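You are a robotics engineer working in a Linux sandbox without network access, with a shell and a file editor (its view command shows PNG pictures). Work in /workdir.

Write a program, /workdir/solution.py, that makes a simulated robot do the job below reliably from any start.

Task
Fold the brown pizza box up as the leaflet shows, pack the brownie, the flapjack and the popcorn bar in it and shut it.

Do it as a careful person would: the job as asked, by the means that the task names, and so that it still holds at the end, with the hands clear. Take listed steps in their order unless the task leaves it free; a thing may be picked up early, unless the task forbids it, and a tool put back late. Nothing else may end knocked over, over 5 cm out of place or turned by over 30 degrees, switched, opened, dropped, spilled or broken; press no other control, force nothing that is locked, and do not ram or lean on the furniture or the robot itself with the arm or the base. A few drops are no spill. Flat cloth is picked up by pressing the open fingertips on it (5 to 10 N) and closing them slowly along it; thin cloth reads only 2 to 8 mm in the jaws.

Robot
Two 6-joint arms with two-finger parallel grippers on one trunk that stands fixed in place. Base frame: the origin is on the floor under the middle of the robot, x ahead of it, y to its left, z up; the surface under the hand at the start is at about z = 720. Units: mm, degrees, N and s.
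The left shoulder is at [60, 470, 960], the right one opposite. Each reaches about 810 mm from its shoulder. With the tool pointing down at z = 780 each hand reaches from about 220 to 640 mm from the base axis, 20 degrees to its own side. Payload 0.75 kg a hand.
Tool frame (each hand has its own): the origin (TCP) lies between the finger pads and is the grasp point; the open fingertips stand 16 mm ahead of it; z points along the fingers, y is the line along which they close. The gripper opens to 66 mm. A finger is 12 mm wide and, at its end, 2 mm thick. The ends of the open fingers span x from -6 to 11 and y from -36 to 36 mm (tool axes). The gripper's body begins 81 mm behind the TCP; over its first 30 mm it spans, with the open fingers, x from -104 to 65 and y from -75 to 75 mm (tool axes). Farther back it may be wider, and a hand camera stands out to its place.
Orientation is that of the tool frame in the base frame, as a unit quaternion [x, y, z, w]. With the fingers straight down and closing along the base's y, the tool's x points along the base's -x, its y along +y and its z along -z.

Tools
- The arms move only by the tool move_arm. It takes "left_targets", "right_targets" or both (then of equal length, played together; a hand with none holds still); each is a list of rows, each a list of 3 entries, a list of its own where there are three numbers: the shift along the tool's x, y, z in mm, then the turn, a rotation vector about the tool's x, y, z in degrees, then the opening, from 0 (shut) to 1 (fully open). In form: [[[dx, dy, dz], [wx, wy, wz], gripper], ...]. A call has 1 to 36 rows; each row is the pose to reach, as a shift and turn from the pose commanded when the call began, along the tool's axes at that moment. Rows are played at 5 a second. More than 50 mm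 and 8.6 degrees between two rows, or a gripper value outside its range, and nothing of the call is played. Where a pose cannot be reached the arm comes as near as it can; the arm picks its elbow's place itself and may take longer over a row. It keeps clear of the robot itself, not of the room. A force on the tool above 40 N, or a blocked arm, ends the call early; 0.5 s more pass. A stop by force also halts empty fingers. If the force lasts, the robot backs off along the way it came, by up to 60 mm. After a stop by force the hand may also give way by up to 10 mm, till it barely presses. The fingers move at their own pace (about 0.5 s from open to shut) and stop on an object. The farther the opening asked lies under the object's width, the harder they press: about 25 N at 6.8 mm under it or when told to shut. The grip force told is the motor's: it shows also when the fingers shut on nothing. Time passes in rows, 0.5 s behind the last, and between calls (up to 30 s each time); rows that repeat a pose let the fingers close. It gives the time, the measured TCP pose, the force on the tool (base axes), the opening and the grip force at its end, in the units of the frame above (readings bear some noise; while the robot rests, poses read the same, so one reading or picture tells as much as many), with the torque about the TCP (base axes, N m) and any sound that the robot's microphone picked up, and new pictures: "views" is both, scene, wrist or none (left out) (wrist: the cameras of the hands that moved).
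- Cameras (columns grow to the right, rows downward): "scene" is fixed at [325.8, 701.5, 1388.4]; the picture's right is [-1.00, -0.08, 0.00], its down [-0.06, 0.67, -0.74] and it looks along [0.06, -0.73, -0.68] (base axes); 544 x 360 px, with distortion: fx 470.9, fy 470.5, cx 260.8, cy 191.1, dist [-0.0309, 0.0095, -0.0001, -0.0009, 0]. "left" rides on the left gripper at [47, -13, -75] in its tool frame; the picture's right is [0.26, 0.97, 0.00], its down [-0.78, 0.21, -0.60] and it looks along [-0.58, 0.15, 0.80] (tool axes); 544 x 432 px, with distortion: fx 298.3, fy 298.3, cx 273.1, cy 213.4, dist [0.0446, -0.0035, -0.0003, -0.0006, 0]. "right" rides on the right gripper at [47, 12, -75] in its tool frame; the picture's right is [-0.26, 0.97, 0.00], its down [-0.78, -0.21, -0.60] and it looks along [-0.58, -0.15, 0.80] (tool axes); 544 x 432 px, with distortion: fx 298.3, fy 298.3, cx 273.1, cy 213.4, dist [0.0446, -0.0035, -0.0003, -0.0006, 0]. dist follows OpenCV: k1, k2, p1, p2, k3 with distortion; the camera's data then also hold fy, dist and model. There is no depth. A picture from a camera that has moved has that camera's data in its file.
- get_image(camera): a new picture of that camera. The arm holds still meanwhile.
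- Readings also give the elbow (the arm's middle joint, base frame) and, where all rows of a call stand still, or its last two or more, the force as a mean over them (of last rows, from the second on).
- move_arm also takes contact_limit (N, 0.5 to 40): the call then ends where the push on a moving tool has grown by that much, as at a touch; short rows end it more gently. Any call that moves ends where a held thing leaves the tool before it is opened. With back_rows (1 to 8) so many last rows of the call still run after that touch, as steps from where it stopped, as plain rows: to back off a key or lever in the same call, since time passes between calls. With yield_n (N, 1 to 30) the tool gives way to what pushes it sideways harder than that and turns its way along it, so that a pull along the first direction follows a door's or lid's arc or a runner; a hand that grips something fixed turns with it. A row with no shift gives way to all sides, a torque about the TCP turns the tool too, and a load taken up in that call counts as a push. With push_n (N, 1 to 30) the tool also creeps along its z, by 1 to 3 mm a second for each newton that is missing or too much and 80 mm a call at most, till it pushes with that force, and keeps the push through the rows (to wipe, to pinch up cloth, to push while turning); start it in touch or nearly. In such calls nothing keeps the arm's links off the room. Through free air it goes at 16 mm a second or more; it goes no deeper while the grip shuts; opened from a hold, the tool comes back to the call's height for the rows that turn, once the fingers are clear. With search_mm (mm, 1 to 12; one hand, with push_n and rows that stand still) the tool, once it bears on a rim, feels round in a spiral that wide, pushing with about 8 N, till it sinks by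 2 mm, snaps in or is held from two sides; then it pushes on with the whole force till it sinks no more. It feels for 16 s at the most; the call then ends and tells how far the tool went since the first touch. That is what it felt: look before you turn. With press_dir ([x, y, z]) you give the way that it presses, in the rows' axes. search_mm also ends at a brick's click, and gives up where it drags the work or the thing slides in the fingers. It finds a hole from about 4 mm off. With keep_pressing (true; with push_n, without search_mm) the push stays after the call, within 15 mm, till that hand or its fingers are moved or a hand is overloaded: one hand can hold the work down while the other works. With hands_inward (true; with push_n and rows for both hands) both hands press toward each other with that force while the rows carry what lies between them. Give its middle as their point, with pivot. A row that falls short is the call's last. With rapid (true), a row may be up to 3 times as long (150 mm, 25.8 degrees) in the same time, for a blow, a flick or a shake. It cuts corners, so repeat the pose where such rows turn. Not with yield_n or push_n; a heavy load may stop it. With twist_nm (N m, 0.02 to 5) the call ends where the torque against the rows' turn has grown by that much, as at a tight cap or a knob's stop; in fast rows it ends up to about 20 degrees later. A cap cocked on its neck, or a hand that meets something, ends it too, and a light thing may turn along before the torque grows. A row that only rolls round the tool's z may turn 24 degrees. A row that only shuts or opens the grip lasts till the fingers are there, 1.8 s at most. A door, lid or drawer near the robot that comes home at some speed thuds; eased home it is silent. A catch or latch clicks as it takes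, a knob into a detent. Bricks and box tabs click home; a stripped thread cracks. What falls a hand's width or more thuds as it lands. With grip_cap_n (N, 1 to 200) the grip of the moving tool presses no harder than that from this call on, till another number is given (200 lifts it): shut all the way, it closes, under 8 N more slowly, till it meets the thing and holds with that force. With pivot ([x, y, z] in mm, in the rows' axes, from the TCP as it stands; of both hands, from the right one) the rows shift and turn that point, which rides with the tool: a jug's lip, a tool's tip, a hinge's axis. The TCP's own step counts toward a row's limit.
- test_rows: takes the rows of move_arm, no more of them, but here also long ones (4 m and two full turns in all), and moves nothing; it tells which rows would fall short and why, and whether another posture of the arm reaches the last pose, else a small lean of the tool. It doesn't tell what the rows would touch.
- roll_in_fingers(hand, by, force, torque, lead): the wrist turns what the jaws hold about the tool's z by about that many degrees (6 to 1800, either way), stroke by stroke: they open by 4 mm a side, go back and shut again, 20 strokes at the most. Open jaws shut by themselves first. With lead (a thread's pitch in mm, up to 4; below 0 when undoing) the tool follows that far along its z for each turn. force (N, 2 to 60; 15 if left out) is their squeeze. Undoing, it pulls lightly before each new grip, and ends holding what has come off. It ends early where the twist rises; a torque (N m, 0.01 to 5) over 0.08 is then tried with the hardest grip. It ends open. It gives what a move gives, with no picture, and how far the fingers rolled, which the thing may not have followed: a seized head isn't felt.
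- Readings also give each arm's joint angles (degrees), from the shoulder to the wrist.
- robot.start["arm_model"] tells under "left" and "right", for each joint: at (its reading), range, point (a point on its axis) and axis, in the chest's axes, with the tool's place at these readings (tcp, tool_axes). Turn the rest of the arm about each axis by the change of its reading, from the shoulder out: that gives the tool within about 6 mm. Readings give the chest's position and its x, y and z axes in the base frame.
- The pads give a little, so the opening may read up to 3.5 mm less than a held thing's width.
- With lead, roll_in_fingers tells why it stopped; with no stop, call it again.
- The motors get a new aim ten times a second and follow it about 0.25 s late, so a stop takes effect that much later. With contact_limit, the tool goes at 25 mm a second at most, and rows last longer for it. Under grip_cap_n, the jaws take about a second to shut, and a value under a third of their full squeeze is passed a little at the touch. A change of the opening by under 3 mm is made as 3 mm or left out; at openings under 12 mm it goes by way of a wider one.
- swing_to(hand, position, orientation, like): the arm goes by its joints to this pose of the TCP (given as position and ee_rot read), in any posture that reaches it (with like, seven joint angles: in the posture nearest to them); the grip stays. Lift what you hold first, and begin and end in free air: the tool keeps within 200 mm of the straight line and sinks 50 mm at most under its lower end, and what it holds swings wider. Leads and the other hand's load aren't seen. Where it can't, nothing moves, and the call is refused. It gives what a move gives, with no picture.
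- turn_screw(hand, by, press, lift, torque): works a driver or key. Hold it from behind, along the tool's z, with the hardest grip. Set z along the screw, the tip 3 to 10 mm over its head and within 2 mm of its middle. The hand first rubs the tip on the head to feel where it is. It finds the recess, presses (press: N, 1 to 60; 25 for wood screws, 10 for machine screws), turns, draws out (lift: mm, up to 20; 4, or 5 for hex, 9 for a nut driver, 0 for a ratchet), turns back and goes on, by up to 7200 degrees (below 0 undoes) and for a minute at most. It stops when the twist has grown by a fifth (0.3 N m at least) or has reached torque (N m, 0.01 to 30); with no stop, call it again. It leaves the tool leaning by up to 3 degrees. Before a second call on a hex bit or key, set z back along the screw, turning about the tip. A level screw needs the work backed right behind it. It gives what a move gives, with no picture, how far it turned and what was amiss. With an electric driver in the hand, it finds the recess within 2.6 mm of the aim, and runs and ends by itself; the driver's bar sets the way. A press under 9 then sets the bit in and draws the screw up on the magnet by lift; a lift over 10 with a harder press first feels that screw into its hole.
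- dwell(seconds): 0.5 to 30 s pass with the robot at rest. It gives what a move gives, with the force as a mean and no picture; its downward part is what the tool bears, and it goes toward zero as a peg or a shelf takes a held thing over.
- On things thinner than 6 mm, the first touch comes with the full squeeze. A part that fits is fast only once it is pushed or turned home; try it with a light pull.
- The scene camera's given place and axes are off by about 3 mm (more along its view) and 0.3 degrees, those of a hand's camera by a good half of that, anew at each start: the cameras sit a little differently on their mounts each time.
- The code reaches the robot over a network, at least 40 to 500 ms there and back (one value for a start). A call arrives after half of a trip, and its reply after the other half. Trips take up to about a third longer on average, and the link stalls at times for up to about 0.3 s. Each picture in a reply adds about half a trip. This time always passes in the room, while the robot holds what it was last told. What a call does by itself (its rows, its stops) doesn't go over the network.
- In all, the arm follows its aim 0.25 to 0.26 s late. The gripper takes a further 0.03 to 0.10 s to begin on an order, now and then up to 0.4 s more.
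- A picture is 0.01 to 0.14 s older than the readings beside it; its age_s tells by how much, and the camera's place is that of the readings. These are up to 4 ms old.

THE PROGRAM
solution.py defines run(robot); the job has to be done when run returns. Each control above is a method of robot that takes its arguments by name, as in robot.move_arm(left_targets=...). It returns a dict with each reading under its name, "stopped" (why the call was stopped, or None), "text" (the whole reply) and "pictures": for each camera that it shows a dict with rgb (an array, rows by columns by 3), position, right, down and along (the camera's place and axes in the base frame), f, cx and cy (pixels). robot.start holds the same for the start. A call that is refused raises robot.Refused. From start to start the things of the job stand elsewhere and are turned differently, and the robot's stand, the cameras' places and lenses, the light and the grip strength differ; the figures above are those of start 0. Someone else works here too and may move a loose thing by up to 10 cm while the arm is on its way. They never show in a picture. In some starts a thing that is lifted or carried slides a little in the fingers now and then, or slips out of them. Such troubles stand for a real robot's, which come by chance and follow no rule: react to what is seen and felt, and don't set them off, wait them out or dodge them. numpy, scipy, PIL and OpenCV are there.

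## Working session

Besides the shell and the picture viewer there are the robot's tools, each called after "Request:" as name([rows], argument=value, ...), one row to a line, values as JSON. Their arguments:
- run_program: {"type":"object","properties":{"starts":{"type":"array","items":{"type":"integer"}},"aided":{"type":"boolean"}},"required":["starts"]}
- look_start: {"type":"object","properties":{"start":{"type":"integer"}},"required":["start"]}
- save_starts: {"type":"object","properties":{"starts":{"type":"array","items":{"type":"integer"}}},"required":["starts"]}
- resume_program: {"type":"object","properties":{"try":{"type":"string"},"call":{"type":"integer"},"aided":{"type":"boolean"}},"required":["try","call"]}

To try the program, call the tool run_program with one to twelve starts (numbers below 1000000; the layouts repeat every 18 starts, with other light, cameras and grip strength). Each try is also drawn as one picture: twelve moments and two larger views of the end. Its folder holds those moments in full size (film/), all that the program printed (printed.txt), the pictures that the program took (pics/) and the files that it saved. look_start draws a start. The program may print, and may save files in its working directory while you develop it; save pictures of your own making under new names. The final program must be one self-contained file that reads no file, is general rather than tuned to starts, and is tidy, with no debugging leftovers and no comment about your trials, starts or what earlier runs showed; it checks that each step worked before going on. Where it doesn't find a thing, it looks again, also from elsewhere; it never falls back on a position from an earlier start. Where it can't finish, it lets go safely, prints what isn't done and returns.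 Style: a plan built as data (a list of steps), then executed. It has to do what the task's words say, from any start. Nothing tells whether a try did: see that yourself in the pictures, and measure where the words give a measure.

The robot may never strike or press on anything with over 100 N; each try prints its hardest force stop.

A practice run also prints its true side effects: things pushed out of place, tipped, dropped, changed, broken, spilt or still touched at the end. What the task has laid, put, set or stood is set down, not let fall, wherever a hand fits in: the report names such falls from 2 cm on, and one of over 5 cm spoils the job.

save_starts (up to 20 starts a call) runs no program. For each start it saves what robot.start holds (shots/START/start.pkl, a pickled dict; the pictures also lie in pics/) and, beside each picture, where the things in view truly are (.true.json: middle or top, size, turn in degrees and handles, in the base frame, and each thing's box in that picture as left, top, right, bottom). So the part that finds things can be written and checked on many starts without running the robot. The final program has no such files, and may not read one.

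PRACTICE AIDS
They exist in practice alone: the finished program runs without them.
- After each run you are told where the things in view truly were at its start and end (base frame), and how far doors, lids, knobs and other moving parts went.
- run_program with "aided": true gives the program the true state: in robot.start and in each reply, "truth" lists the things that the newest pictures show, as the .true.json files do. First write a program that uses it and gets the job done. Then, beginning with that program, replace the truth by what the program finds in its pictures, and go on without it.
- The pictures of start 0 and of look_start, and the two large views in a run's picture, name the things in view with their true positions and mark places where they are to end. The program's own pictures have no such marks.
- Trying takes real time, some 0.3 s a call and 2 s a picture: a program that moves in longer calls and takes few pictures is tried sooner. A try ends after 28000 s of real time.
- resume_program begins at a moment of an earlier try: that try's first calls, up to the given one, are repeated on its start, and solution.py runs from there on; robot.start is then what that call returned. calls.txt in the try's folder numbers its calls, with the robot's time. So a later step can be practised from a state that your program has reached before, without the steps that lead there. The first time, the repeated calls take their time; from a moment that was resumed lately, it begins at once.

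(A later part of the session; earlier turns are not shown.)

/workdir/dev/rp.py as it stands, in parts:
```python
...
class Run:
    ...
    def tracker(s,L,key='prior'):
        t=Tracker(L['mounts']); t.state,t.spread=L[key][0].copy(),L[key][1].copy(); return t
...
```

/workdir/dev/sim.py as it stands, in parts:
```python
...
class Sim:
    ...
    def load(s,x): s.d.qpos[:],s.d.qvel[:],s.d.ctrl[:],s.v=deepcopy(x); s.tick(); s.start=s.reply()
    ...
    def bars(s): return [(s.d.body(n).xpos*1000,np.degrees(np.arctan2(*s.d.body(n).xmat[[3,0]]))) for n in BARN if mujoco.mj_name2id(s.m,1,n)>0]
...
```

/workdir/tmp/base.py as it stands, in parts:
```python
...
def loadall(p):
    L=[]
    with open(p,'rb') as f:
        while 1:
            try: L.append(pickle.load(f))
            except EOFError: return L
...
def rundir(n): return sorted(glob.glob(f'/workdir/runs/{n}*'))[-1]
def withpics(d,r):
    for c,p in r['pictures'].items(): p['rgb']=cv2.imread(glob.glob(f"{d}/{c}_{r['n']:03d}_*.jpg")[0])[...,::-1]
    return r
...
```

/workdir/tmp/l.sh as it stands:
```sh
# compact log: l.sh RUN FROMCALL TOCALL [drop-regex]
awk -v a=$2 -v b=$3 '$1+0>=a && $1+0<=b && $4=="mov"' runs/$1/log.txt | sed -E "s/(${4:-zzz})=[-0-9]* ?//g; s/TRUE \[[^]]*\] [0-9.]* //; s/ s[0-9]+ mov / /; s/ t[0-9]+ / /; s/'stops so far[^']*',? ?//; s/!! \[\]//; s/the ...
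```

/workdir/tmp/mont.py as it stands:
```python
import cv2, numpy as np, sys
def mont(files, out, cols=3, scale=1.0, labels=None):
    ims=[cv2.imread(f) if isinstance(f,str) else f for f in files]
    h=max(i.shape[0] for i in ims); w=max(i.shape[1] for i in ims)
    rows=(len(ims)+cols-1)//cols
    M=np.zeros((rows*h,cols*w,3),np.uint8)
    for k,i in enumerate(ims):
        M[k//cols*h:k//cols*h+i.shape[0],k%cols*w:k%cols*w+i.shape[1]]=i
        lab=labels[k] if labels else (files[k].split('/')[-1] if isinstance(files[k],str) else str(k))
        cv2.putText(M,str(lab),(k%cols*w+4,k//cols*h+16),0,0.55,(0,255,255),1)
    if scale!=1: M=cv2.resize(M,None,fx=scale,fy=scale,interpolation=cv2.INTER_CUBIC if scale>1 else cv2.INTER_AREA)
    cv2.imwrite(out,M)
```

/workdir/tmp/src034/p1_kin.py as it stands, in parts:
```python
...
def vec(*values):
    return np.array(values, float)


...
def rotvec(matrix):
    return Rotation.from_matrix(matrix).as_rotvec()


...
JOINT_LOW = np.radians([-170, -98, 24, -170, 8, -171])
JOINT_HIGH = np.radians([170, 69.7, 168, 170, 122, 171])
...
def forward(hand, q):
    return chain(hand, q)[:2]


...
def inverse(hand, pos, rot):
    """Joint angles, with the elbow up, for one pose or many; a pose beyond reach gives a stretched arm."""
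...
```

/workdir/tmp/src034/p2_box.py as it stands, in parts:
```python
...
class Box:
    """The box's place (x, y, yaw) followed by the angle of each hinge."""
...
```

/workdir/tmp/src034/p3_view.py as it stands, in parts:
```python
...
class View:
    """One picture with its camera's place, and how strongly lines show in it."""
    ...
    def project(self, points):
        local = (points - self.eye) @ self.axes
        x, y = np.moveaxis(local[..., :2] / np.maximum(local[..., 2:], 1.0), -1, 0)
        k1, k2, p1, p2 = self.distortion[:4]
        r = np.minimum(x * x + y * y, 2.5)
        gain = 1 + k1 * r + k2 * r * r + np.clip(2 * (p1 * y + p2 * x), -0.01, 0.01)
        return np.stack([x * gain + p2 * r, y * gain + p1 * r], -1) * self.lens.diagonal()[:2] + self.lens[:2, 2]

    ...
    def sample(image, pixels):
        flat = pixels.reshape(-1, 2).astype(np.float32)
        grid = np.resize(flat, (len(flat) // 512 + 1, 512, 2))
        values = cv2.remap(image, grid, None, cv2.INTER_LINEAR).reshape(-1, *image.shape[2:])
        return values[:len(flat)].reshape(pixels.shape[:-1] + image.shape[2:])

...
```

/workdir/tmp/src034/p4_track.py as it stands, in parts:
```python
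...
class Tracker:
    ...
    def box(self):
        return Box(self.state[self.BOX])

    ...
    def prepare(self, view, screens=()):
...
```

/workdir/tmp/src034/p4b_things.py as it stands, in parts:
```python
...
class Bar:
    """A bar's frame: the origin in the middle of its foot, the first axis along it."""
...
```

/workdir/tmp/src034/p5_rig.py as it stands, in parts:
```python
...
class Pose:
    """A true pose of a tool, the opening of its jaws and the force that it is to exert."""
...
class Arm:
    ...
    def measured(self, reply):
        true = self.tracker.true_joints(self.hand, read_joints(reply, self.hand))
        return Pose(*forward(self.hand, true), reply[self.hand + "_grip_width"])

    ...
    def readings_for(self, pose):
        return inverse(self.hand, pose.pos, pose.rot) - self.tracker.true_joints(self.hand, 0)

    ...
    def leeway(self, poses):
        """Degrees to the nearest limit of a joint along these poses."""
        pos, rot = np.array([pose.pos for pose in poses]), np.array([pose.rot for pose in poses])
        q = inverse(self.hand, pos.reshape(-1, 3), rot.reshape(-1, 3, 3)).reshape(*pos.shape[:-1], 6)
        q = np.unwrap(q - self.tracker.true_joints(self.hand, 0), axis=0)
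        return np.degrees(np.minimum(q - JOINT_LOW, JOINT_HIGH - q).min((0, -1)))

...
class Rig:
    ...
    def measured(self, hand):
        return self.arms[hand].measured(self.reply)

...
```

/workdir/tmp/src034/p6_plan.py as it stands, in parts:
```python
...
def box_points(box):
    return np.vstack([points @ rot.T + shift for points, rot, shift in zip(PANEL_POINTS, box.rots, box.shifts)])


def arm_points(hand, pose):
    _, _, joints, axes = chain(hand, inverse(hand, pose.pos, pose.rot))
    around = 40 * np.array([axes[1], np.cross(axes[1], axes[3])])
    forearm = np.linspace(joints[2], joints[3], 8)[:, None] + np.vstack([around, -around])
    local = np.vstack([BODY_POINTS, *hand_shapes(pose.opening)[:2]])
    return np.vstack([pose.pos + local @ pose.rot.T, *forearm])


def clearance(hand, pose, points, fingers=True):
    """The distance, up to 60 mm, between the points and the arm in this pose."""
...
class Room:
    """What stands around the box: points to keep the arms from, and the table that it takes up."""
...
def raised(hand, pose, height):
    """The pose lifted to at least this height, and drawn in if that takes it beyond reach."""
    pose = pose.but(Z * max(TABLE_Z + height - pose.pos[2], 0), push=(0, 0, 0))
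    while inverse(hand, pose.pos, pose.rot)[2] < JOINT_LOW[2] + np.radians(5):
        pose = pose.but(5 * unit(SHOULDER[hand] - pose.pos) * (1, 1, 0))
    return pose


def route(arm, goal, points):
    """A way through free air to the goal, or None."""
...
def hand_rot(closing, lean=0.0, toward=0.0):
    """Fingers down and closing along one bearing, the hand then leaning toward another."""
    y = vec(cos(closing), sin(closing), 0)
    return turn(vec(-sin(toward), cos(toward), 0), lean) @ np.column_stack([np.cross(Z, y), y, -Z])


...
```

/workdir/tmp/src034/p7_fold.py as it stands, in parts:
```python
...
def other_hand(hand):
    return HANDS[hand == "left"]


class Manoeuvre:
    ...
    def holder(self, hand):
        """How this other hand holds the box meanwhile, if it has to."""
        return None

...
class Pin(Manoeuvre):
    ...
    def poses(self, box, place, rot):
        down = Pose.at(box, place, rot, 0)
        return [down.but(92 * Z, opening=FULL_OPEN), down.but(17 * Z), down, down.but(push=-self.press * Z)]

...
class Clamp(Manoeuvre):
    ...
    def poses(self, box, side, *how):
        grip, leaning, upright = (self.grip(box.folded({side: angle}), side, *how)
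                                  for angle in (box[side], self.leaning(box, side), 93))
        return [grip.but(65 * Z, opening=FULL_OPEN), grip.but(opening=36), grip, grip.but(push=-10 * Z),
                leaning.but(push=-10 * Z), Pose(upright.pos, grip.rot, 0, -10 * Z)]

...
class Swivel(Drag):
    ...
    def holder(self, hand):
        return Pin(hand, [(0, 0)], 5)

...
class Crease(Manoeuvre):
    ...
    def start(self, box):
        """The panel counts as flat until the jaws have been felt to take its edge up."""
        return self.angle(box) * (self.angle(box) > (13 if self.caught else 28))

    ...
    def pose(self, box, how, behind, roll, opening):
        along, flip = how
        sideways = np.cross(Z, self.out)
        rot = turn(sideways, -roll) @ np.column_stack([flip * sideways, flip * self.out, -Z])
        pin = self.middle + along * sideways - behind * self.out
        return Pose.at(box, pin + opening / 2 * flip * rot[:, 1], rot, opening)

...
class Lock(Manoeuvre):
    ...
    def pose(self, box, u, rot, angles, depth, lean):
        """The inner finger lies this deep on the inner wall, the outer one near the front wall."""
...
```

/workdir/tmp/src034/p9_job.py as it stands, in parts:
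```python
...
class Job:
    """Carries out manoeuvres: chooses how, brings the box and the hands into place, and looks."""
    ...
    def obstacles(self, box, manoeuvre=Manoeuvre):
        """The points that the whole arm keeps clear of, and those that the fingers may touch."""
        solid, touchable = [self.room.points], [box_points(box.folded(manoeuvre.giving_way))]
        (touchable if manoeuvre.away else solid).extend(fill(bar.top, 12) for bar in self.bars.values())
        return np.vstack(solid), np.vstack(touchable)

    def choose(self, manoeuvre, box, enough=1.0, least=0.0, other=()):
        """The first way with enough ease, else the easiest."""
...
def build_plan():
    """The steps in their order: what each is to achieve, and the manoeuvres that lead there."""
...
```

View /workdir/tmp/a.png

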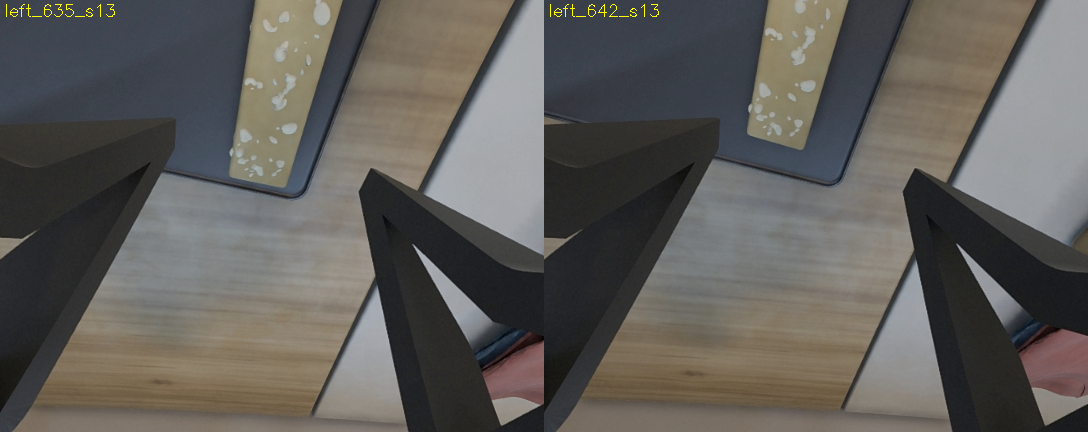

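```bash
cd /workdir && cat > tmp/bm.py <<'E'
exec(open('/workdir/tmp/base.py').read())
run,a,b,name=sys.argv[1:]
for r in loadall(rundir(run)+'/log.pkl'):
    if int(a)<=r['n']<=int(b):
        t=[x for x in r.get('truth') or [] if name in x['name']]
        if r['pictures']:
            if t: print(r['n'],*[(x['centre'],x['yaw'],x.get('tilt')) for x in t])
        else: print(r['n'],r['time'],r.get('left_position'),r['left_wrist_force'],r.get('left_grip_width'),r.get('left_gripper_force'),[l for l in r['text'].split('\n') if 'sound' in l])
E
python3 tmp/bm.py 034_start60 500 530 popc; echo; python3 tmp/bm.py 034_start71 608 626 brownie; python3 tmp/jump.py 034 15 | cut -c1-150; cat tmp/jump.py
```

```text
500 ([258.0, 335.0, 736.0], 108.0, 0)
501 1300.2 [256.6, 327.8, 829.8] [3.9, -5.5, -4.0] 65.9 0.0 []
502 ([258.0, 335.0, 736.0], 108.0, 0)
503 1302.8 [264.0, 328.0, 770.2] [-3.8, 2.3, 2.9] 55.1 0.0 []
504 1304.3 [262.7, 327.9, 752.4] [-2.4, 1.1, 16.2] 54.7 0.1 []
505 1309.8 [261.4, 327.9, 745.9] [-0.6, 2.3, 2.6] 0.0 21.1 []
506 1310.8 [258.3, 330.0, 756.7] [3.9, -2.7, -5.8] 0.0 20.8 []
507 1314.3 [258.7, 326.8, 850.0] [0.2, 1.7, -3.8] 65.9 0.1 []
508 1316.1 [258.9, 326.5, 850.2] [0.1, 2.3, -3.0] 65.9 0.2 []
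509 ([312.0, 347.0, 735.0], 102.0, 1)
510 ([312.0, 347.0, 735.0], 102.0, 1)
511 ([312.0, 347.0, 735.0], 102.0, 1)
512 ([312.0, 347.0, 735.0], 102.0, 1)
513 1322.1 [160.3, 373.8, 936.5] [2.6, -3.9, 2.1] 65.9 0.1 []
514 ([312.0, 347.0, 735.0], 102.0, 1)
515 1329.4 [308.5, 348.4, 825.4] [-6.0, 2.0, 2.4] 65.9 0.0 []
516 ([312.0, 347.0, 735.0], 102.0, 1)
517 1331.2 [308.8, 361.6, 828.9] [5.7, -2.5, -3.1] 65.9 0.1 []
518 ([312.0, 347.0, 735.0], 102.0, 1)
519 1333.2 [309.7, 356.0, 773.3] [-2.5, 2.8, 1.8] 55.8 0.1 []
520 1334.8 [310.0, 354.8, 750.8] [-2.4, 2.6, 3.1] 55.8 0.1 []
521 1338.7 [310.0, 353.4, 750.1] [-4.2, 1.8, 3.8] 32.0 4.6 []
522 1339.7 [310.8, 352.8, 761.5] [2.4, -1.2, -6.2] 31.7 4.5 []
523 1346.1 [392.1, 13.0, 813.9] [-7.8, 12.2, 1.0] 31.7 3.9 []
524 ([389.0, 5.0, 800.0], 1.0, 1)
525 ([389.0, 5.0, 800.0], 1.0, 1)
526 1348.8 [393.0, 11.7, 768.1] [-1.3, 1.8, 2.1] 31.7 3.7 []
527 1350.5 [392.3, 12.6, 748.6] [-8.0, 10.7, 5.8] 31.7 4.3 []
528 1354.2 [393.6, 9.7, 844.6] [1.4, -1.6, -3.1] 65.9 0.0 []
529 ([389.0, 6.0, 734.0], 1.0, 1)
530 ([389.0, 6.0, 734.0], 1.0, 1)

608 ([405.0, 79.0, 736.0], -43.0, 0)
609 1511.2 [316.8, 308.7, 961.9] [4.7, -4.7, 1.4] 66.0 0.1 []
610 1514.2 [316.6, 308.9, 961.6] [4.5, -3.1, -0.3] 66.0 0.0 []
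611 1516.8 [316.4, 309.1, 961.5] [3.6, -3.3, -0.8] 66.0 0.1 []
612 ([405.0, 79.0, 736.0], -43.0, 0)
613 ([405.0, 79.0, 736.0], -43.0, 0)
614 1521.7 [316.2, 309.4, 961.4] [3.9, -2.5, 0.0] 66.0 0.1 []
615 1525.1 [389.6, 69.8, 822.7] [-4.7, 8.1, 2.5] 66.0 0.0 []
616 ([405.0, 79.0, 736.0], -43.0, 0)
617 1528.0 [315.0, 106.4, 936.1] [-0.1, 1.0, -5.6] 66.0 0.0 []
618 ([405.0, 79.0, 736.0], -43.0, 0)
619 1530.8 [388.7, 65.8, 831.1] [0.8, -1.8, 4.5] 66.0 0.1 []
620 1532.7 [396.5, 66.1, 770.7] [-5.3, 7.2, 3.3] 55.2 0.1 []
621 1534.1 [396.0, 64.6, 748.4] [-3.6, 6.4, 4.6] 55.2 0.1 []
622 1537.7 [397.8, 63.0, 749.3] [-3.4, 4.9, 4.1] 32.0 4.8 []
623 1538.5 [397.1, 64.8, 755.6] [3.5, -6.7, -7.0] 32.0 3.8 []
624 1543.1 [317.6, -138.4, 818.5] [-5.3, 16.4, 1.2] 32.0 3.9 []
625 ([320.0, -133.0, 806.0], -19.0, 17)
626 ([320.0, -133.0, 806.0], -19.0, 17)
start55 s6@292[1, -15, 1]Crease s7@395[19, 2, 0]Crease s7@406[17, 3, 1]Crease s7@439[-24, 4, -1]Crease
start56 s7@232[15, -1, 1]Crease s7@262[-19, 6, -1]Crease
start57
start58 s6@228[-6, -18, -1]Crease s7@300[19, -2, 0]Crease s7@311[16, 1, 0]Crease s7@322[16, 0, 0]Crease
start59 s0@37[16, 14, -1]Crease s7@336[15, -3, -1]Crease
start60 s7@286[15, 1, 0]Crease s8@357[27, 5, 2]Crease
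start61 s0@59[-16, 6, 20]! s0@86[17, 1, -1]Crease
start64 s7@226[19, 1, 1]Crease s7@248[-24, 0, -1]Crease
start65 s7@249[-20, 3, -1]Crease
start69 s0@29[16, 6, -1]Crease s7@393[16, 1, 1]Crease s7@404[16, 3, 1]Crease s9@479[5, -17, 0]Crease
start70
start71 s0@29[15, 6, -2]Crease s7@330[15, -1, 1]Crease s7@397[-12, 12, -6]Crease
import sys,re,glob,numpy as np
for d in sorted(glob.glob('runs/'+sys.argv[1]+'*')):
    last=None; o=[]; pend=None
    for l in open(d+'/log.txt'):
        m=re.search(r'^(\d+) t\d+ (\S+) .*TRUE \[([-\d.]+), ([-\d.]+), [\d.]+\] ([\d.]+)',l)
        if m:
            p=np.array(list(map(float,m.groups()[2:])))
            if last is not None and np.linalg.norm((p-last)[:2])>float(sys.argv[2]): pend=f'{m[2]}@{m[1]}{(p-last).astype(int).tolist()}'
            last=p
        m=re.match(r'== \d+ (\S+)',l)
        if m and pend:
            if m[1] not in('Carry','Drag'): o.append(pend+m[1])
            pend=None
    print(d[9:],*o)
```

```bash
cd /workdir && python3 - <<'E'
import re,glob,numpy as np
for d in sorted(glob.glob('runs/03[34]*')):
    L=[l for l in open(d+'/log.txt') if re.search(r' s1[123] mov l',l)]; o=[]
    for a,b in zip(L,L[1:]):
        if re.search(r'g5[456]\.',a) and re.search(r'g5[456]\.',b):
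            f=lambda l,k:float(re.search(k+r'\[([^]]*)\]',l)[1].split()[2])
            o.append(f"e{f(a,' e'):.0f}>{f(b,' e'):.0f} F{f(a,'F'):.0f}>{f(b,'F'):.0f} |")
    print(d[-2:],*o)
E
grep -v " get " runs/034_start61/log.txt | cut -c1-150 | sed -n 1,75p | grep -v " mov " ; grep TRUE runs/034_start61/log.txt | cut -c1-70 | awk '{k=$6$7$9; if(k!=p) print; p=k}'
```

```text
36 e-1>1 F3>3 | e3>1 F3>4 | e1>-0 F3>3 |
37 e-1>-2 F4>3 | e4>-0 F2>3 | e-1>2 F2>3 |
38 e1>0 F4>2 | e1>-1 F4>3 | e0>-0 F2>4 |
40 e1>-2 F3>4 | e-1>1 F3>3 | e3>1 F2>3 |
41 e-0>1 F2>4 | e0>1 F3>3 | e3>2 F3>4 |
42
44 e-1>-1 F3>3 | e2>-1 F2>3 | e-1>-0 F2>3 |
45 e0>0 F3>2 | e0>-1 F3>4 | e2>6 F3>7 | e0>-0 F4>3 |
48 e-0>-2 F2>3 | e-1>2 F3>3 | e-1>-1 F2>4 |
49 e1>-1 F3>2 | e4>-1 F3>3 | e1>1 F2>3 |
50 e-0>1 F2>3 | e-2>4 F2>3 | e2>3 F3>4 |
52 e1>0 F3>4 | e2>0 F2>4 | e-1>-3 F3>4 |
55 e2>-1 F3>3 | e3>1 F3>3 | e2>7 F2>12 | e-1>-2 F2>3 |
56 e0>2 F4>4 | e0>-0 F3>3 | e-0>-1 F4>4 |
57 e-0>1 F4>4 | e1>1 F4>4 | e4>-1 F3>3 |
58 e1>-1 F2>3 | e2>0 F2>3 | e3>0 F3>4 |
59 e1>-2 F3>3 | e-1>1 F3>3 | e2>2 F3>3 |
60 e-0>-0 F2>3 | e-0>0 F3>5 | e-1>6 F3>16 | e-2>0 F2>3 |
61
64 e2>-2 F3>3 | e1>1 F3>4 | e5>-1 F3>3 |
65 e0>-1 F3>3 | e2>2 F2>4 | e2>0 F2>4 |
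69 e-2>1 F3>4 | e-0>2 F3>3 | e2>-2 F2>3 |
70 e1>0 F2>4 | e-0>1 F3>3 | e3>1 F3>4 |
71 e-2>1 F3>5 | e-0>-2 F4>3 | e-2>-3 F3>3 |
0 t0  sta  TRUE [298.0, 31.0, 721.0] 148.0 t0  
1 t2 survey swi   
2 t3 survey swi   
      0 EST [0. 0. 0.]  sup 0.00/0 0.5s
== LOST@0/10
6 t8 survey swi   
7 t9 survey swi   
      1 EST [0. 0. 0.]  sup 0.00/0 0.4s
== LOST@1/10
11 t15 survey swi   
12 t16 survey swi   
      2 EST [307.3  27.  152.3]  sup 0.90/110 0.1s
leaflet [590.  -39.4 -95. ] 1.38
tray [303.6 300.  -83.1] 0.22
      3 EST [305.7  32.3 147.9]  sup 0.89/55 0.3s
      4 EST [305.8  31.8 147.9]  sup 0.85/122 0.3s
      5 EST [306.8  31.3 147.9]  sup 0.89/129 0.2s
      6 EST [306.8  31.3 147.9]  sup 0.28/137 0.4s
== LOST@6/0.1
      7 EST [307.1  30.5 147.8]  sup 0.83/255 10.5s
      8 EST [306.9  30.1 147.9]  sup 0.81/75 0.2s
      9 EST [306.9  29.9 147.9]  sup 0.86/140 0.2s
leaflet [603.3 -36.  -94.4] 1.96
tray [306.8 315.5 -76.2] 0.97
== STEP 0 t74
      10 EST [307.6  32.  148. ]  sup 0.86/66 0.1s
      11 EST [308.2  10.7 147.1]  sup 0.86/76 1.2s
== 36 Drag [308.  11. 147.] 
== 36 Swivel [308.  11. 147.] 
      12 EST [308.8   9.  147.2]  sup 0.82/201 0.2s
== 44 ! the left arm does not reach
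58 t122 s0 swi   
      13 EST [292.4  14.2 167.6]  sup 0.81/114 2.2s
== 61 ! the left hand finds no free way
== 61 ! the left hand finds no free way
65 t132 s0 swi   
67 t134 s0 swi   
      14 EST [291.6  14.5 167.6] FS=-2 sup 0.84/191 2.1s
      15 EST [293.5  15.8 167.6] FS=-1 sup 0.81/68 0.1s
      16 EST [328.   -4.6 164.3] FS=-2 sup 0.83/75 1.1s
== 70 Drag [328.  -5. 164.] 
0 t0  sta  TRUE [298.0, 31.0, 721.0] 148.0 t0  
3 t0 survey get  TRUE [298.0, 31.0, 721.0] 148.0 t0  
43 t0 s0 get  TRUE [299.0, 10.0, 721.0] 147.0 t0  
59 t0 s0 get  TRUE [283.0, 16.0, 721.0] 167.0 t0  
77 t0 s0 get  TRUE [318.0, -4.0, 721.0] 164.0 t0  
86 t0 s0 get  TRUE [335.0, -3.0, 721.0] 163.0 t0  
97 t0 s0 get  TRUE [346.0, -2.0, 721.0] 164.0 t0  
107 t0 s0 get  TRUE [317.0, -27.0, 721.0] 165.0 t0  
116 t0 s0 get  TRUE [328.0, -24.0, 721.0] 165.0 t0 FS=3 
127 t0 s0 get  TRUE [326.0, -23.0, 722.0] 164.0 t0 FS=18 
```

```bash
cd /workdir && cat > tmp/st.py <<'E'
exec(open('/workdir/tmp/base.py').read())
class R: start=pickle.load(open('/workdir/shots/2/start.pkl','rb'))
def job_at(d,job=None):
    job=job or Job(R); tr=job.rig.tracker; tr.state,tr.spread,tr.mounts=d['track']; job.room=Room.__new__(Room); job.room.spared=0; vars(job.room).update(d['room'])
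    for h,a in job.rig.arms.items(): a.droop,a.sense,a.command,a.joints,a.most_force,p=d['arms'][h]; a.pose=Pose(**p)
    job.bars.update({k:Bar(*b,[]) for k,b in d['bars'].items()}); return job
E
cat > tmp/q4.py <<'E'
exec(open('/workdir/tmp/st.py').read())
L=loadall('/workdir/runs/034_start61/states.pkl'); print([l['call'] for l in L])
for d,k in ((L[3],0),(L[4],0),(L[-1],2)):
    job=job_at(d); m=build_plan()[0][1][k]; way=job.choose(m,job.box); print(d['call'],job.box.state[:3],way and way[:3],way and way.hold[:3])
    if not way: continue
    for mm,w in((m,way),(m.holder(other_hand(way.hand)),way.hold)):
        P=mm.poses(job.box,*w.how); arm=job.rig.arms[w.hand]; g=P[0]
        print(w.hand,'now',arm.pose.pos,np.degrees(arm.readings_for(arm.pose)),'goal',g.pos,np.degrees(arm.readings_for(g)))
        for h in(0,120,180,250,330): print('   ',h,arm.leeway([raised(w.hand,g,h)]),arm.leeway([raised(w.hand,arm.pose,h)]))
        print('  route',bool(route(arm,g,np.vstack(job.obstacles(job.box)))), clearance(w.hand,g,arm_points(other_hand(w.hand),job.rig.arms[other_hand(w.hand)].pose)))
print(np.degrees(JOINT_LOW),np.degrees(JOINT_HIGH))
E
OMP_NUM_THREADS=1 python3 tmp/q4.py; bash tmp/l.sh 034_start61 44 66; bash tmp/l.sh 034_start61 124 137
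```

```text
[35, 35, 42, 58, 58, 67, 67, 76, 87, 98, 98, 106, 117, 128, 132, 137, 142, 147, 152, 157, 162, 167]
58 [292.4   14.22 167.59] (1, np.float64(1.5308679323210976), 'left') (0, np.float64(1.5308679323210976), 'right')
left now [454.39 175.73 812.47] [ -33.07   28.05  106.15  -27.2    26.56 -175.52] goal [425.32 159.96 823.45] [-37.92  32.62  90.26  -7.36  55.66 -14.23]
    0 37.079156441403896 -4.516251765248361
    120 38.72476244155752 -8.929238199393216
    180 43.72758999751376 -1.6642639850850447
    250 43.5621927177911 4.017190283275505
    330 28.743865560366327 8.675515036249694
  route False 60.0
right now [305.46  10.63 850.29] [63.66 32.27 86.94 -4.02 43.97  6.66] goal [290.47   5.43 829.5 ] [ 62.13  33.03  90.03   7.66  41.55 157.58]
    0 13.42438378213423 35.968514983251694
    120 13.074960812520244 35.968514983251694
    180 11.343888379238717 41.6005832468002
    250 9.726418415455695 45.49345821319755
    330 8.131408332354681 38.18025563348859
  route True 60.0
58 [292.4   14.22 167.59] (1, np.float64(1.5308679323210976), 'left') (0, np.float64(1.5308679323210976), 'right')
left now [454.39 175.73 812.47] [ -33.07   28.05  106.15  -27.2    26.56 -175.52] goal [425.32 159.96 823.45] [-37.92  32.62  90.26  -7.36  55.66 -14.23]
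    0 37.079156441403896 -4.516251765248361
    120 38.72476244155752 -8.929238199393216
    180 43.72758999751376 -1.6642639850850447
    250 43.5621927177911 4.017190283275505
    330 28.743865560366327 8.675515036249694
  route False 60.0
right now [305.46  10.63 850.29] [63.66 32.27 86.94 -4.02 43.97  6.66] goal [290.47   5.43 829.5 ] [ 62.13  33.03  90.03   7.66  41.55 157.58]
    0 13.42438378213423 35.968514983251694
    120 13.074960812520244 35.968514983251694
    180 11.343888379238717 41.6005832468002
    250 9.726418415455695 45.49345821319755
    330 8.131408332354681 38.18025563348859
  route True 60.0
167 [337.7  -25.52 164.49] (0, np.float64(1.3335165613132411), 'right') (60, np.float64(1.3335165613132411), 'left')
right now [339.3  -80.53 850.  ] [ 64.05  30.59  90.95 -29.16  60.75   3.86] goal [440.85 -86.68 799.71] [ 40.23  46.98  68.62  14.92  66.14 138.69]
    0 22.72439815396539 39.1137811007899
    120 26.2506038353385 39.1137811007899
    180 28.502207301846937 43.57380752359499
    250 25.552424415187605 44.16582629911782
    330 7.482113905513538 30.868047553389594
  route True 60.0
left now [509.86 180.4  857.21] [ -28.7    28.58   95.22  -24.15   35.12 -175.08] goal [339.09  54.26 826.89] [-46.46  31.21  99.3  -42.65  43.55 -82.24]
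    0 35.54900152660326 -4.08147417507109
    120 36.84816263257454 -4.08147417507109
    180 43.57202760562487 -9.061832970903845
    250 51.542104489821384 -2.934308567332899
    330 49.29806524501602 2.4675242183386463
  route False 3.443094380849132
[-170.  -98.   24. -170.    8. -171.] [170.   69.7 168.  170.  122.  171. ]
45 r6: e[-1.2 0.7 1.5] F[0 -11 -3] g66.0/0.0 
46 l28: e[1.1 -2.5 -7.2] F[9 -1 2] g66.0/0.2 
49 r6: e[0.4 -1.4 2.4] F[-0 -1 4] g0.0/23.4 
50 z[3.6 3.6] r5: e[-0.3 -0.6 2.4] F[-0 8 9] g0.0/23.7 
51 l6: e[-0.1 -3.3 -1.5] F[8 0 4] g0.0/23.7 
52 z[1.8 1.8] l6: e[-1.6 -1.1 2.7] F[9 -2 11] g0.0/23.8 
53 z[1.8 1.8] l16: e[-1.9 -3 2.7] F[-9 -2 -1] g0.0/24.1 
54 l15: e[3.4 2.3 -70.1] F[-6 4 -6] g0.0/23.9 !! ['left hand out of reach, approached as far as the arm can: row 9 (row 9: joint 6 at its end (1 is at the shoulder); shor
55 l11: e[-0.8 -1.5 -54.1] F[-2 1 -6] g0.0/25.6 !! ['left hand out of reach, approached as far as the arm can: row 6 (row 6: joint 6 at its end (1 is at the shoulder); sh
56 l11: e[-3.8 -0.6 -37.5] F[-3 2 -5] g0.0/24.8 !! ['left hand out of reach, approached as far as the arm can: row 7 (row 7: joint 6 at its end (1 is at the shoulder); sh
57 r13: e[-0.6 5.5 -14.1] F[1 -1 -5] g65.8/0.1 
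62 l8: e[-2.5 -0.1 -19.4] F[-2 2 -5] g0.0/25.0 !! ['left hand out of reach, approached as far as the arm can: row 5 (row 5: joint 6 at its end (1 is at the shoulder); sho
63 l7: e[-2.5 -3.8 -2.7] F[-0 2 -6] g0.0/25.5 !! ['left hand out of reach, approached as far as the arm can: row 6 (row 6: joint 6 at its end (1 is at the shoulder); shor
64 l7: e[-3.8 -1.6 7.2] F[-1 1 -5] g66.0/0.0 
66 r5: e[0.4 -0.4 1 ] F[-1 -3 -3] g65.8/0.1 
124 z[2.9 3.3] r7: e[-2.3 1 0.4] F[-10 -10 12] g58.0/3.8 
125 r16: e[-4.4 1.2 0.5] F[-6 -1 20] g52.0/5.4 
126 r16: e[0 0.2 -0.2] F[7 14 1] g66.0/0.1 
128 r10: e[1 -2 0.2] F[-3 -11 -4] g66.0/0.2 
131 l5: e[1.9 1.9 -0.4] F[-8 2 -2] g66.0/0.0 
132 r5: e[-0.2 0.7 -0.9] F[-2 -7 -4] g66.0/0.1 
136 l5: e[3.6 1.2 -0.9] F[4 -1 -4] g66.0/0.0 
137 r5: e[1.4 0.9 -0.5] F[-1 -4 -4] g66.0/0.1 
```

```bash
cd /workdir && ls runs/034_start61 | grep survey | tr '\n' ' '; python3 tmp/v.py 034_start61 'right_003*,left_004*,right_008*,left_009*,right_013*,left_014*' 3 0.7; grep -n "def blank_candidates" -A32 src/*.py | cut -d- -f3- ; grep -n "def within_limits" -B3 -A4 src/p1_kin.py; grep -n "within_limits\|\.reaches" src/*.py | cut -c1-140; grep -n "    def locate" -A40 src/p4_track.py | cut -d- -f2-
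```

```text
left_004_survey.jpg left_009_survey.jpg left_014_survey.jpg left_024_survey.jpg left_028_survey.jpg left_032_survey.jpg left_034_survey.jpg left_036_survey.jpg right_003_survey.jpg right_008_survey.jpg right_013_survey.jpg right_017_survey.jpg right_020_survey.jpg right_022_survey.jpg right_029_survey.jpg scene_005_survey.jpg scene_010_survey.jpg scene_015_survey.jpg scene_018_survey.jpg scene_025_survey.jpg scene_030_survey.jpg src/p4_track.py:275:def blank_candidates(view):
    """The flat blank in its likeliest places, from its creases and edges in a plan of the table."""
    scale, half = 2.5, 200
    centre = view.eye + view.axes[:, 2] * (TABLE_Z + CARD - view.eye[2]) / view.axes[2, 2]
    grid = np.dstack([*np.meshgrid(*[np.arange(-half, half) * scale] * 2), np.zeros((2 * half, 2 * half))])
    light = cv2.GaussianBlur(np.log(view.rgb.astype(np.float32).mean(2) + 8), (0, 0), 1.0)
    light[view.clear == 0] = np.nan
    corner = vec(-145, -205)
    patterns = np.zeros((2, 2, 230, 116), np.float32)
    for points, outward, crease in zip(STROKES.points, STROKES.outward, STROKES.crease):
        slit = abs(abs(points[0, 0]) - SIDE_U) < 3
        if abs(outward).max() > 0.99:
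            ends = np.round((points[[0, -1], :2] - corner) / scale).astype(int)
            cv2.line(patterns[int(abs(outward[1]) > 0.5), int(crease or slit)], *ends.tolist(), 1)
    found = []
    for yaw in range(0, 180, 3):
        plan = view.sample(np.pad(light, ((0, 1), (0, 1))), view.project(centre + grid @ turn(Z, yaw).T))
        plan[plan < 1] = np.nan
        scores = [0, 0]
        for axis in (0, 1):
            smooth = cv2.GaussianBlur(plan, (0, 0), sigmaX=(0.8, 2.5)[axis], sigmaY=(2.5, 0.8)[axis])
            slope = np.gradient(smooth, axis=1 - axis)
            lines = (0.5 * np.minimum(abs(slope) / 0.015, 1), np.clip(np.gradient(slope, axis=1 - axis) / 0.01, 0, 1))
            for line, pattern in zip(lines, patterns[axis]):
                line = np.nan_to_num(line - np.nanmean(line)).astype(np.float32)
                pattern = cv2.GaussianBlur(pattern, (0, 0), 1.2) - cv2.GaussianBlur(pattern, (0, 0), 5)
                for flip in (0, 1):
                    scores[flip] += cv2.matchTemplate(np.rot90(line, 2 * flip).copy(), pattern, cv2.TM_CCORR)
        for flip, score in enumerate(scores):
            _, best, _, at = cv2.minMaxLoc(score)
            place = centre + turn(Z, yaw + 180 * flip)[:, :2] @ ((np.array(at) - half + flip) * scale - corner)
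            found.append((best, vec(*place[:2], yaw + 180 * flip)))
    scores, places = map(np.array, zip(*found))
105-               np.arccos(np.clip(along[2], -1, 1)), np.arctan2(along[1], -along[0])).T
106-
107-
108:def within_limits(q):
109-    return bool(np.all(q >= JOINT_LOW) and np.all(q <= JOINT_HIGH))
110-
111-
112-def read_joints(reply, hand):
src/p1_kin.py:108:def within_limits(q):
src/p5_rig.py:65:        return within_limits(self.readings_for(pose))
src/p5_rig.py:123:            if checked and not all(map(self.arms[hand].reaches, path)):
src/p6_plan.py:110:            if all(arm.reaches(pose) and clearance(arm.hand, pose, points)
233:    def locate(self, views, ranges, slid, guesses=()):
        """Finds the box within `slid` mm and its hinges within their ranges; tells whether it did."""
        fixed = ~CARRIES[[INDEX[name] for name in ranges]].any(0)
        before = best = self.state, self.spread, np.zeros((2, 1))
        for box in guesses or (self.likely_places(views, fixed, slid) if slid > 5 else [self.box]):
            self.state, self.spread = before[0].copy(), before[1].copy()
            support = self.fit(views, box, ranges, slid)
            if (support - best[2]).sum(1) @ (1, -self.FAIR) > 0 and support[0].sum() > 6:
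                best = self.state, self.spread, support
                if support.sum(1) @ (1, -self.GOOD) > 2:
                    break
        self.state, self.spread, support = best
        if best is not before and slid > 5:
            self.mend(views, *support)
        return best is not before


def places_around(middle, reach, swing, step, turn_step):
    """A grid of places (x, y, yaw)."""
    shifts, turns = (np.arange(-(most // by), most // by + 1) * by for most, by in ((reach, step), (swing, turn_step)))
    places = block(shifts, shifts, turns)
    return middle + places[np.hypot(places[:, 0], places[:, 1]) <= reach]


def place_scores(measure, points, places):
    """The sum of a measure over a thing's points, with the thing in each place on the table."""
    scores = np.zeros(len(places))
    for yaw in np.unique(places[:, 2]):
        which = places[:, 2] == yaw
        origins = places[which] * (1, 1, 0) + TABLE_Z * Z
        scores[which] = measure(origins.reshape(-1, *[1] * (points.ndim - 1), 3) + points @ turn(Z, yaw).T).sum(1)
    return scores


def best_apart(places, scores, weights, apart, count):
    picked, scores = [], scores.copy()
    for _ in range(count):
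        picked.append(places[scores.argmax()])
        scores[np.linalg.norm((places - picked[-1]) * weights, axis=1) < apart] = -np.inf
    return picked
```

View /workdir/tmp/a.png

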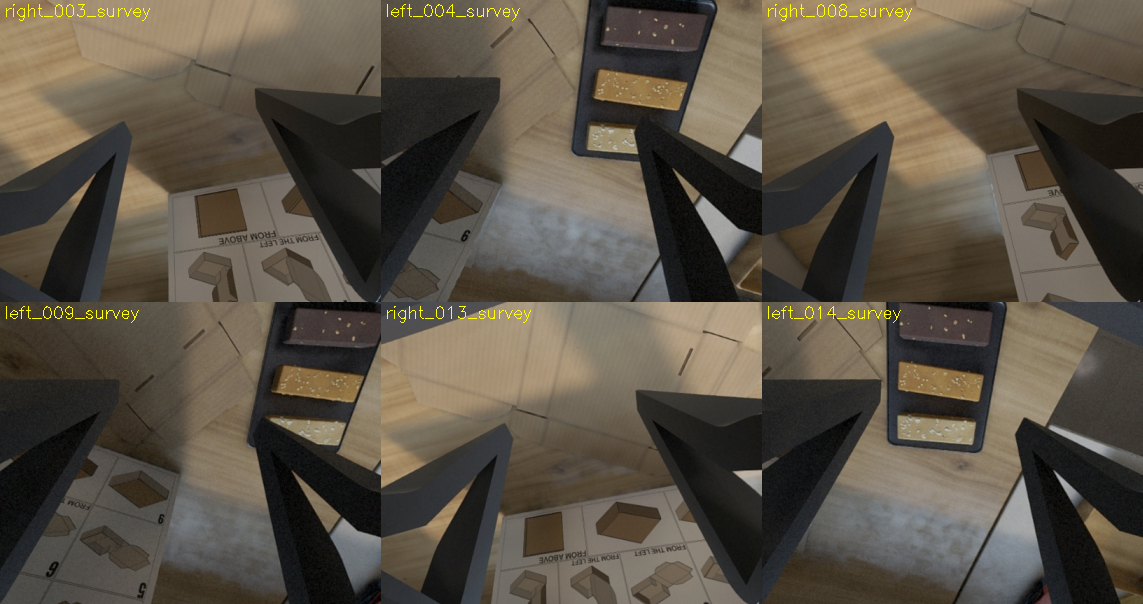

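```bash
cd /workdir && sed -n 1,200p src/p3_view.py | grep -n "class View" -A32 | cut -d- -f2-; cat > tmp/q5.py <<'E'
exec(open('/workdir/tmp/st.py').read())
import json
dn='/workdir/runs/034_start61'; L=loadall(dn+'/log.pkl'); job=Job(R)
v=job.rig.tracker.prepare(View('right',{**L[2],**withpics(dn,L[3])})); P0=job.rig.arms['right'].measured(L[2])
B=[]
for s in range(18):
    T=json.load(open(glob.glob(f'/workdir/shots/{s}/pics/*scene.true.json')[0])); T=T if isinstance(T,list) else T.get('things',T)
    t=[t for t in T if t['name']=='brown pizza box'][0]; B.append(box_points(Box(np.r_[t['centre'][:2],t['yaw'],np.zeros(14)])))
for pos,rot in [((330,-150,960),(90,15)),((360,-260,990),(90,15)),((300,-40,980),(90,15)),((340,-90,990),(90,30)),((320,-110,990),(90,27)),((330,-130,1000),(90,25)),((330,-260,990),(90,27))]:
    P=Pose(vec(*pos),hand_rot(*rot),66); sh=[]
    for b in B:
        q=P0.pos+((b-P.pos)@P.rot)@P0.rot.T; sh.append(int(100*(v.sample(v.clear,v.project(q))>0).mean()))
    print(pos,rot,np.degrees(inverse('right',P.pos,P.rot)).round(),sh)
for pos,rot in [((320,200,990),(90,27))]: print(np.degrees(inverse('left',vec(*pos),hand_rot(*rot))).round())
q=np.radians([10,30,90,10,50,20]); a=forward('left',q); q[5]+=.1; b=forward('left',q); print(b[0]-a[0],rotvec(a[1].T@b[1]))
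E
OMP_NUM_THREADS=1 python3 tmp/q5.py
```

```text
22:class View:
    """One picture with its camera's place, and how strongly lines show in it."""

    def __init__(self, name, reply):
        picture = reply["pictures"][name]
        self.name, self.rgb = name, np.asarray(picture["rgb"], np.uint8)
        self.lens = np.array([[picture["f"], 0, picture["cx"]],
                              [0, picture.get("fy", picture["f"]), picture["cy"]], [0, 0, 1]])
        self.distortion = np.array(picture.get("dist", np.zeros(5)), float)
        self.eye = np.array(picture["position"], float)
        self.axes = spin(rotvec(np.column_stack([picture[key] for key in ("right", "down", "along")])))
        self.joints = {hand: read_joints(reply, hand) for hand in HANDS}
        self.opening = {hand: reply[hand + "_grip_width"] for hand in HANDS}
        pos, rot = forward(name, self.joints[name]) if name in HANDS else (np.zeros(3), np.eye(3))
        self.mount = (self.eye - pos) @ rot, rot.T @ self.axes
        self.clear, self.charts = np.ones(self.rgb.shape[:2], np.uint8), {}
        self.filter()

    def filter(self):
        red, green, blue = np.log(self.rgb.astype(np.float32) + 8).transpose(2, 0, 1)
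        light = (red + green + blue) / 3
        self.colours = cv2.blur(np.dstack([light, red - green, green - blue]), (5, 5))[::2, ::2].copy()
        slopes = []
        for channel, blur, least in ((light, 1.1, 2e-3), (green - blue, 1.6, 7e-4), (red - green, 1.6, 5e-4)):
            down, across = np.gradient(cv2.GaussianBlur(channel, (0, 0), blur))
            noise = max(1.5 * min(np.median(abs(across)), np.median(abs(down))), least)
            slopes.append((across / noise, down / noise))
        self.slopes = [np.dstack(part).astype(np.float32) for part in zip(*slopes)]
        self.bends = []
        for blur in (1.6, 3.2):
            down, across = np.gradient(cv2.GaussianBlur(light, (0, 0), blur))
            bend = np.dstack([np.gradient(across, axis=1), np.gradient(across, axis=0), np.gradient(down, axis=0)])
            self.bends.append((bend * blur ** 2 / 0.003).astype(np.float32))
(330, -150, 960) (90, 15) [45. 21. 82. 11. 88. 43.] [66, 54, 48, 62, 63, 57, 56, 24, 61, 69, 66, 65, 61, 66, 65, 62, 62, 62]
(360, -260, 990) (90, 15) [31. 11. 91.  8. 91. 30.] [56, 44, 33, 38, 67, 56, 47, 12, 44, 61, 55, 44, 49, 52, 55, 46, 59, 68]
(300, -40, 980) (90, 15) [56. 35. 55. 13. 98. 57.] [65, 64, 71, 75, 47, 58, 63, 57, 72, 65, 66, 72, 63, 64, 66, 67, 48, 45]
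(340, -90, 990) (90, 30) [ 45.  40.  48.  23. 113.  50.] [59, 69, 73, 77, 54, 66, 69, 54, 79, 65, 63, 69, 61, 62, 66, 70, 57, 49]
(320, -110, 990) (90, 27) [ 46.  30.  64.  20. 105.  48.] [60, 69, 68, 74, 57, 66, 71, 49, 78, 66, 61, 67, 66, 61, 67, 69, 61, 52]
(330, -130, 1000) (90, 25) [ 44.  28.  66.  18. 105.  46.] [61, 67, 66, 78, 63, 68, 71, 43, 80, 66, 62, 69, 70, 63, 69, 71, 65, 58]
(330, -260, 990) (90, 27) [ 30.  13.  91.  13. 100.  30.] [58, 51, 44, 54, 62, 66, 54, 21, 61, 59, 50, 53, 50, 54, 58, 56, 60, 58]
[-38.  18.  84. -16. 100. -37.]
[0. 0. 0.] [0.  0.  0.1]
```

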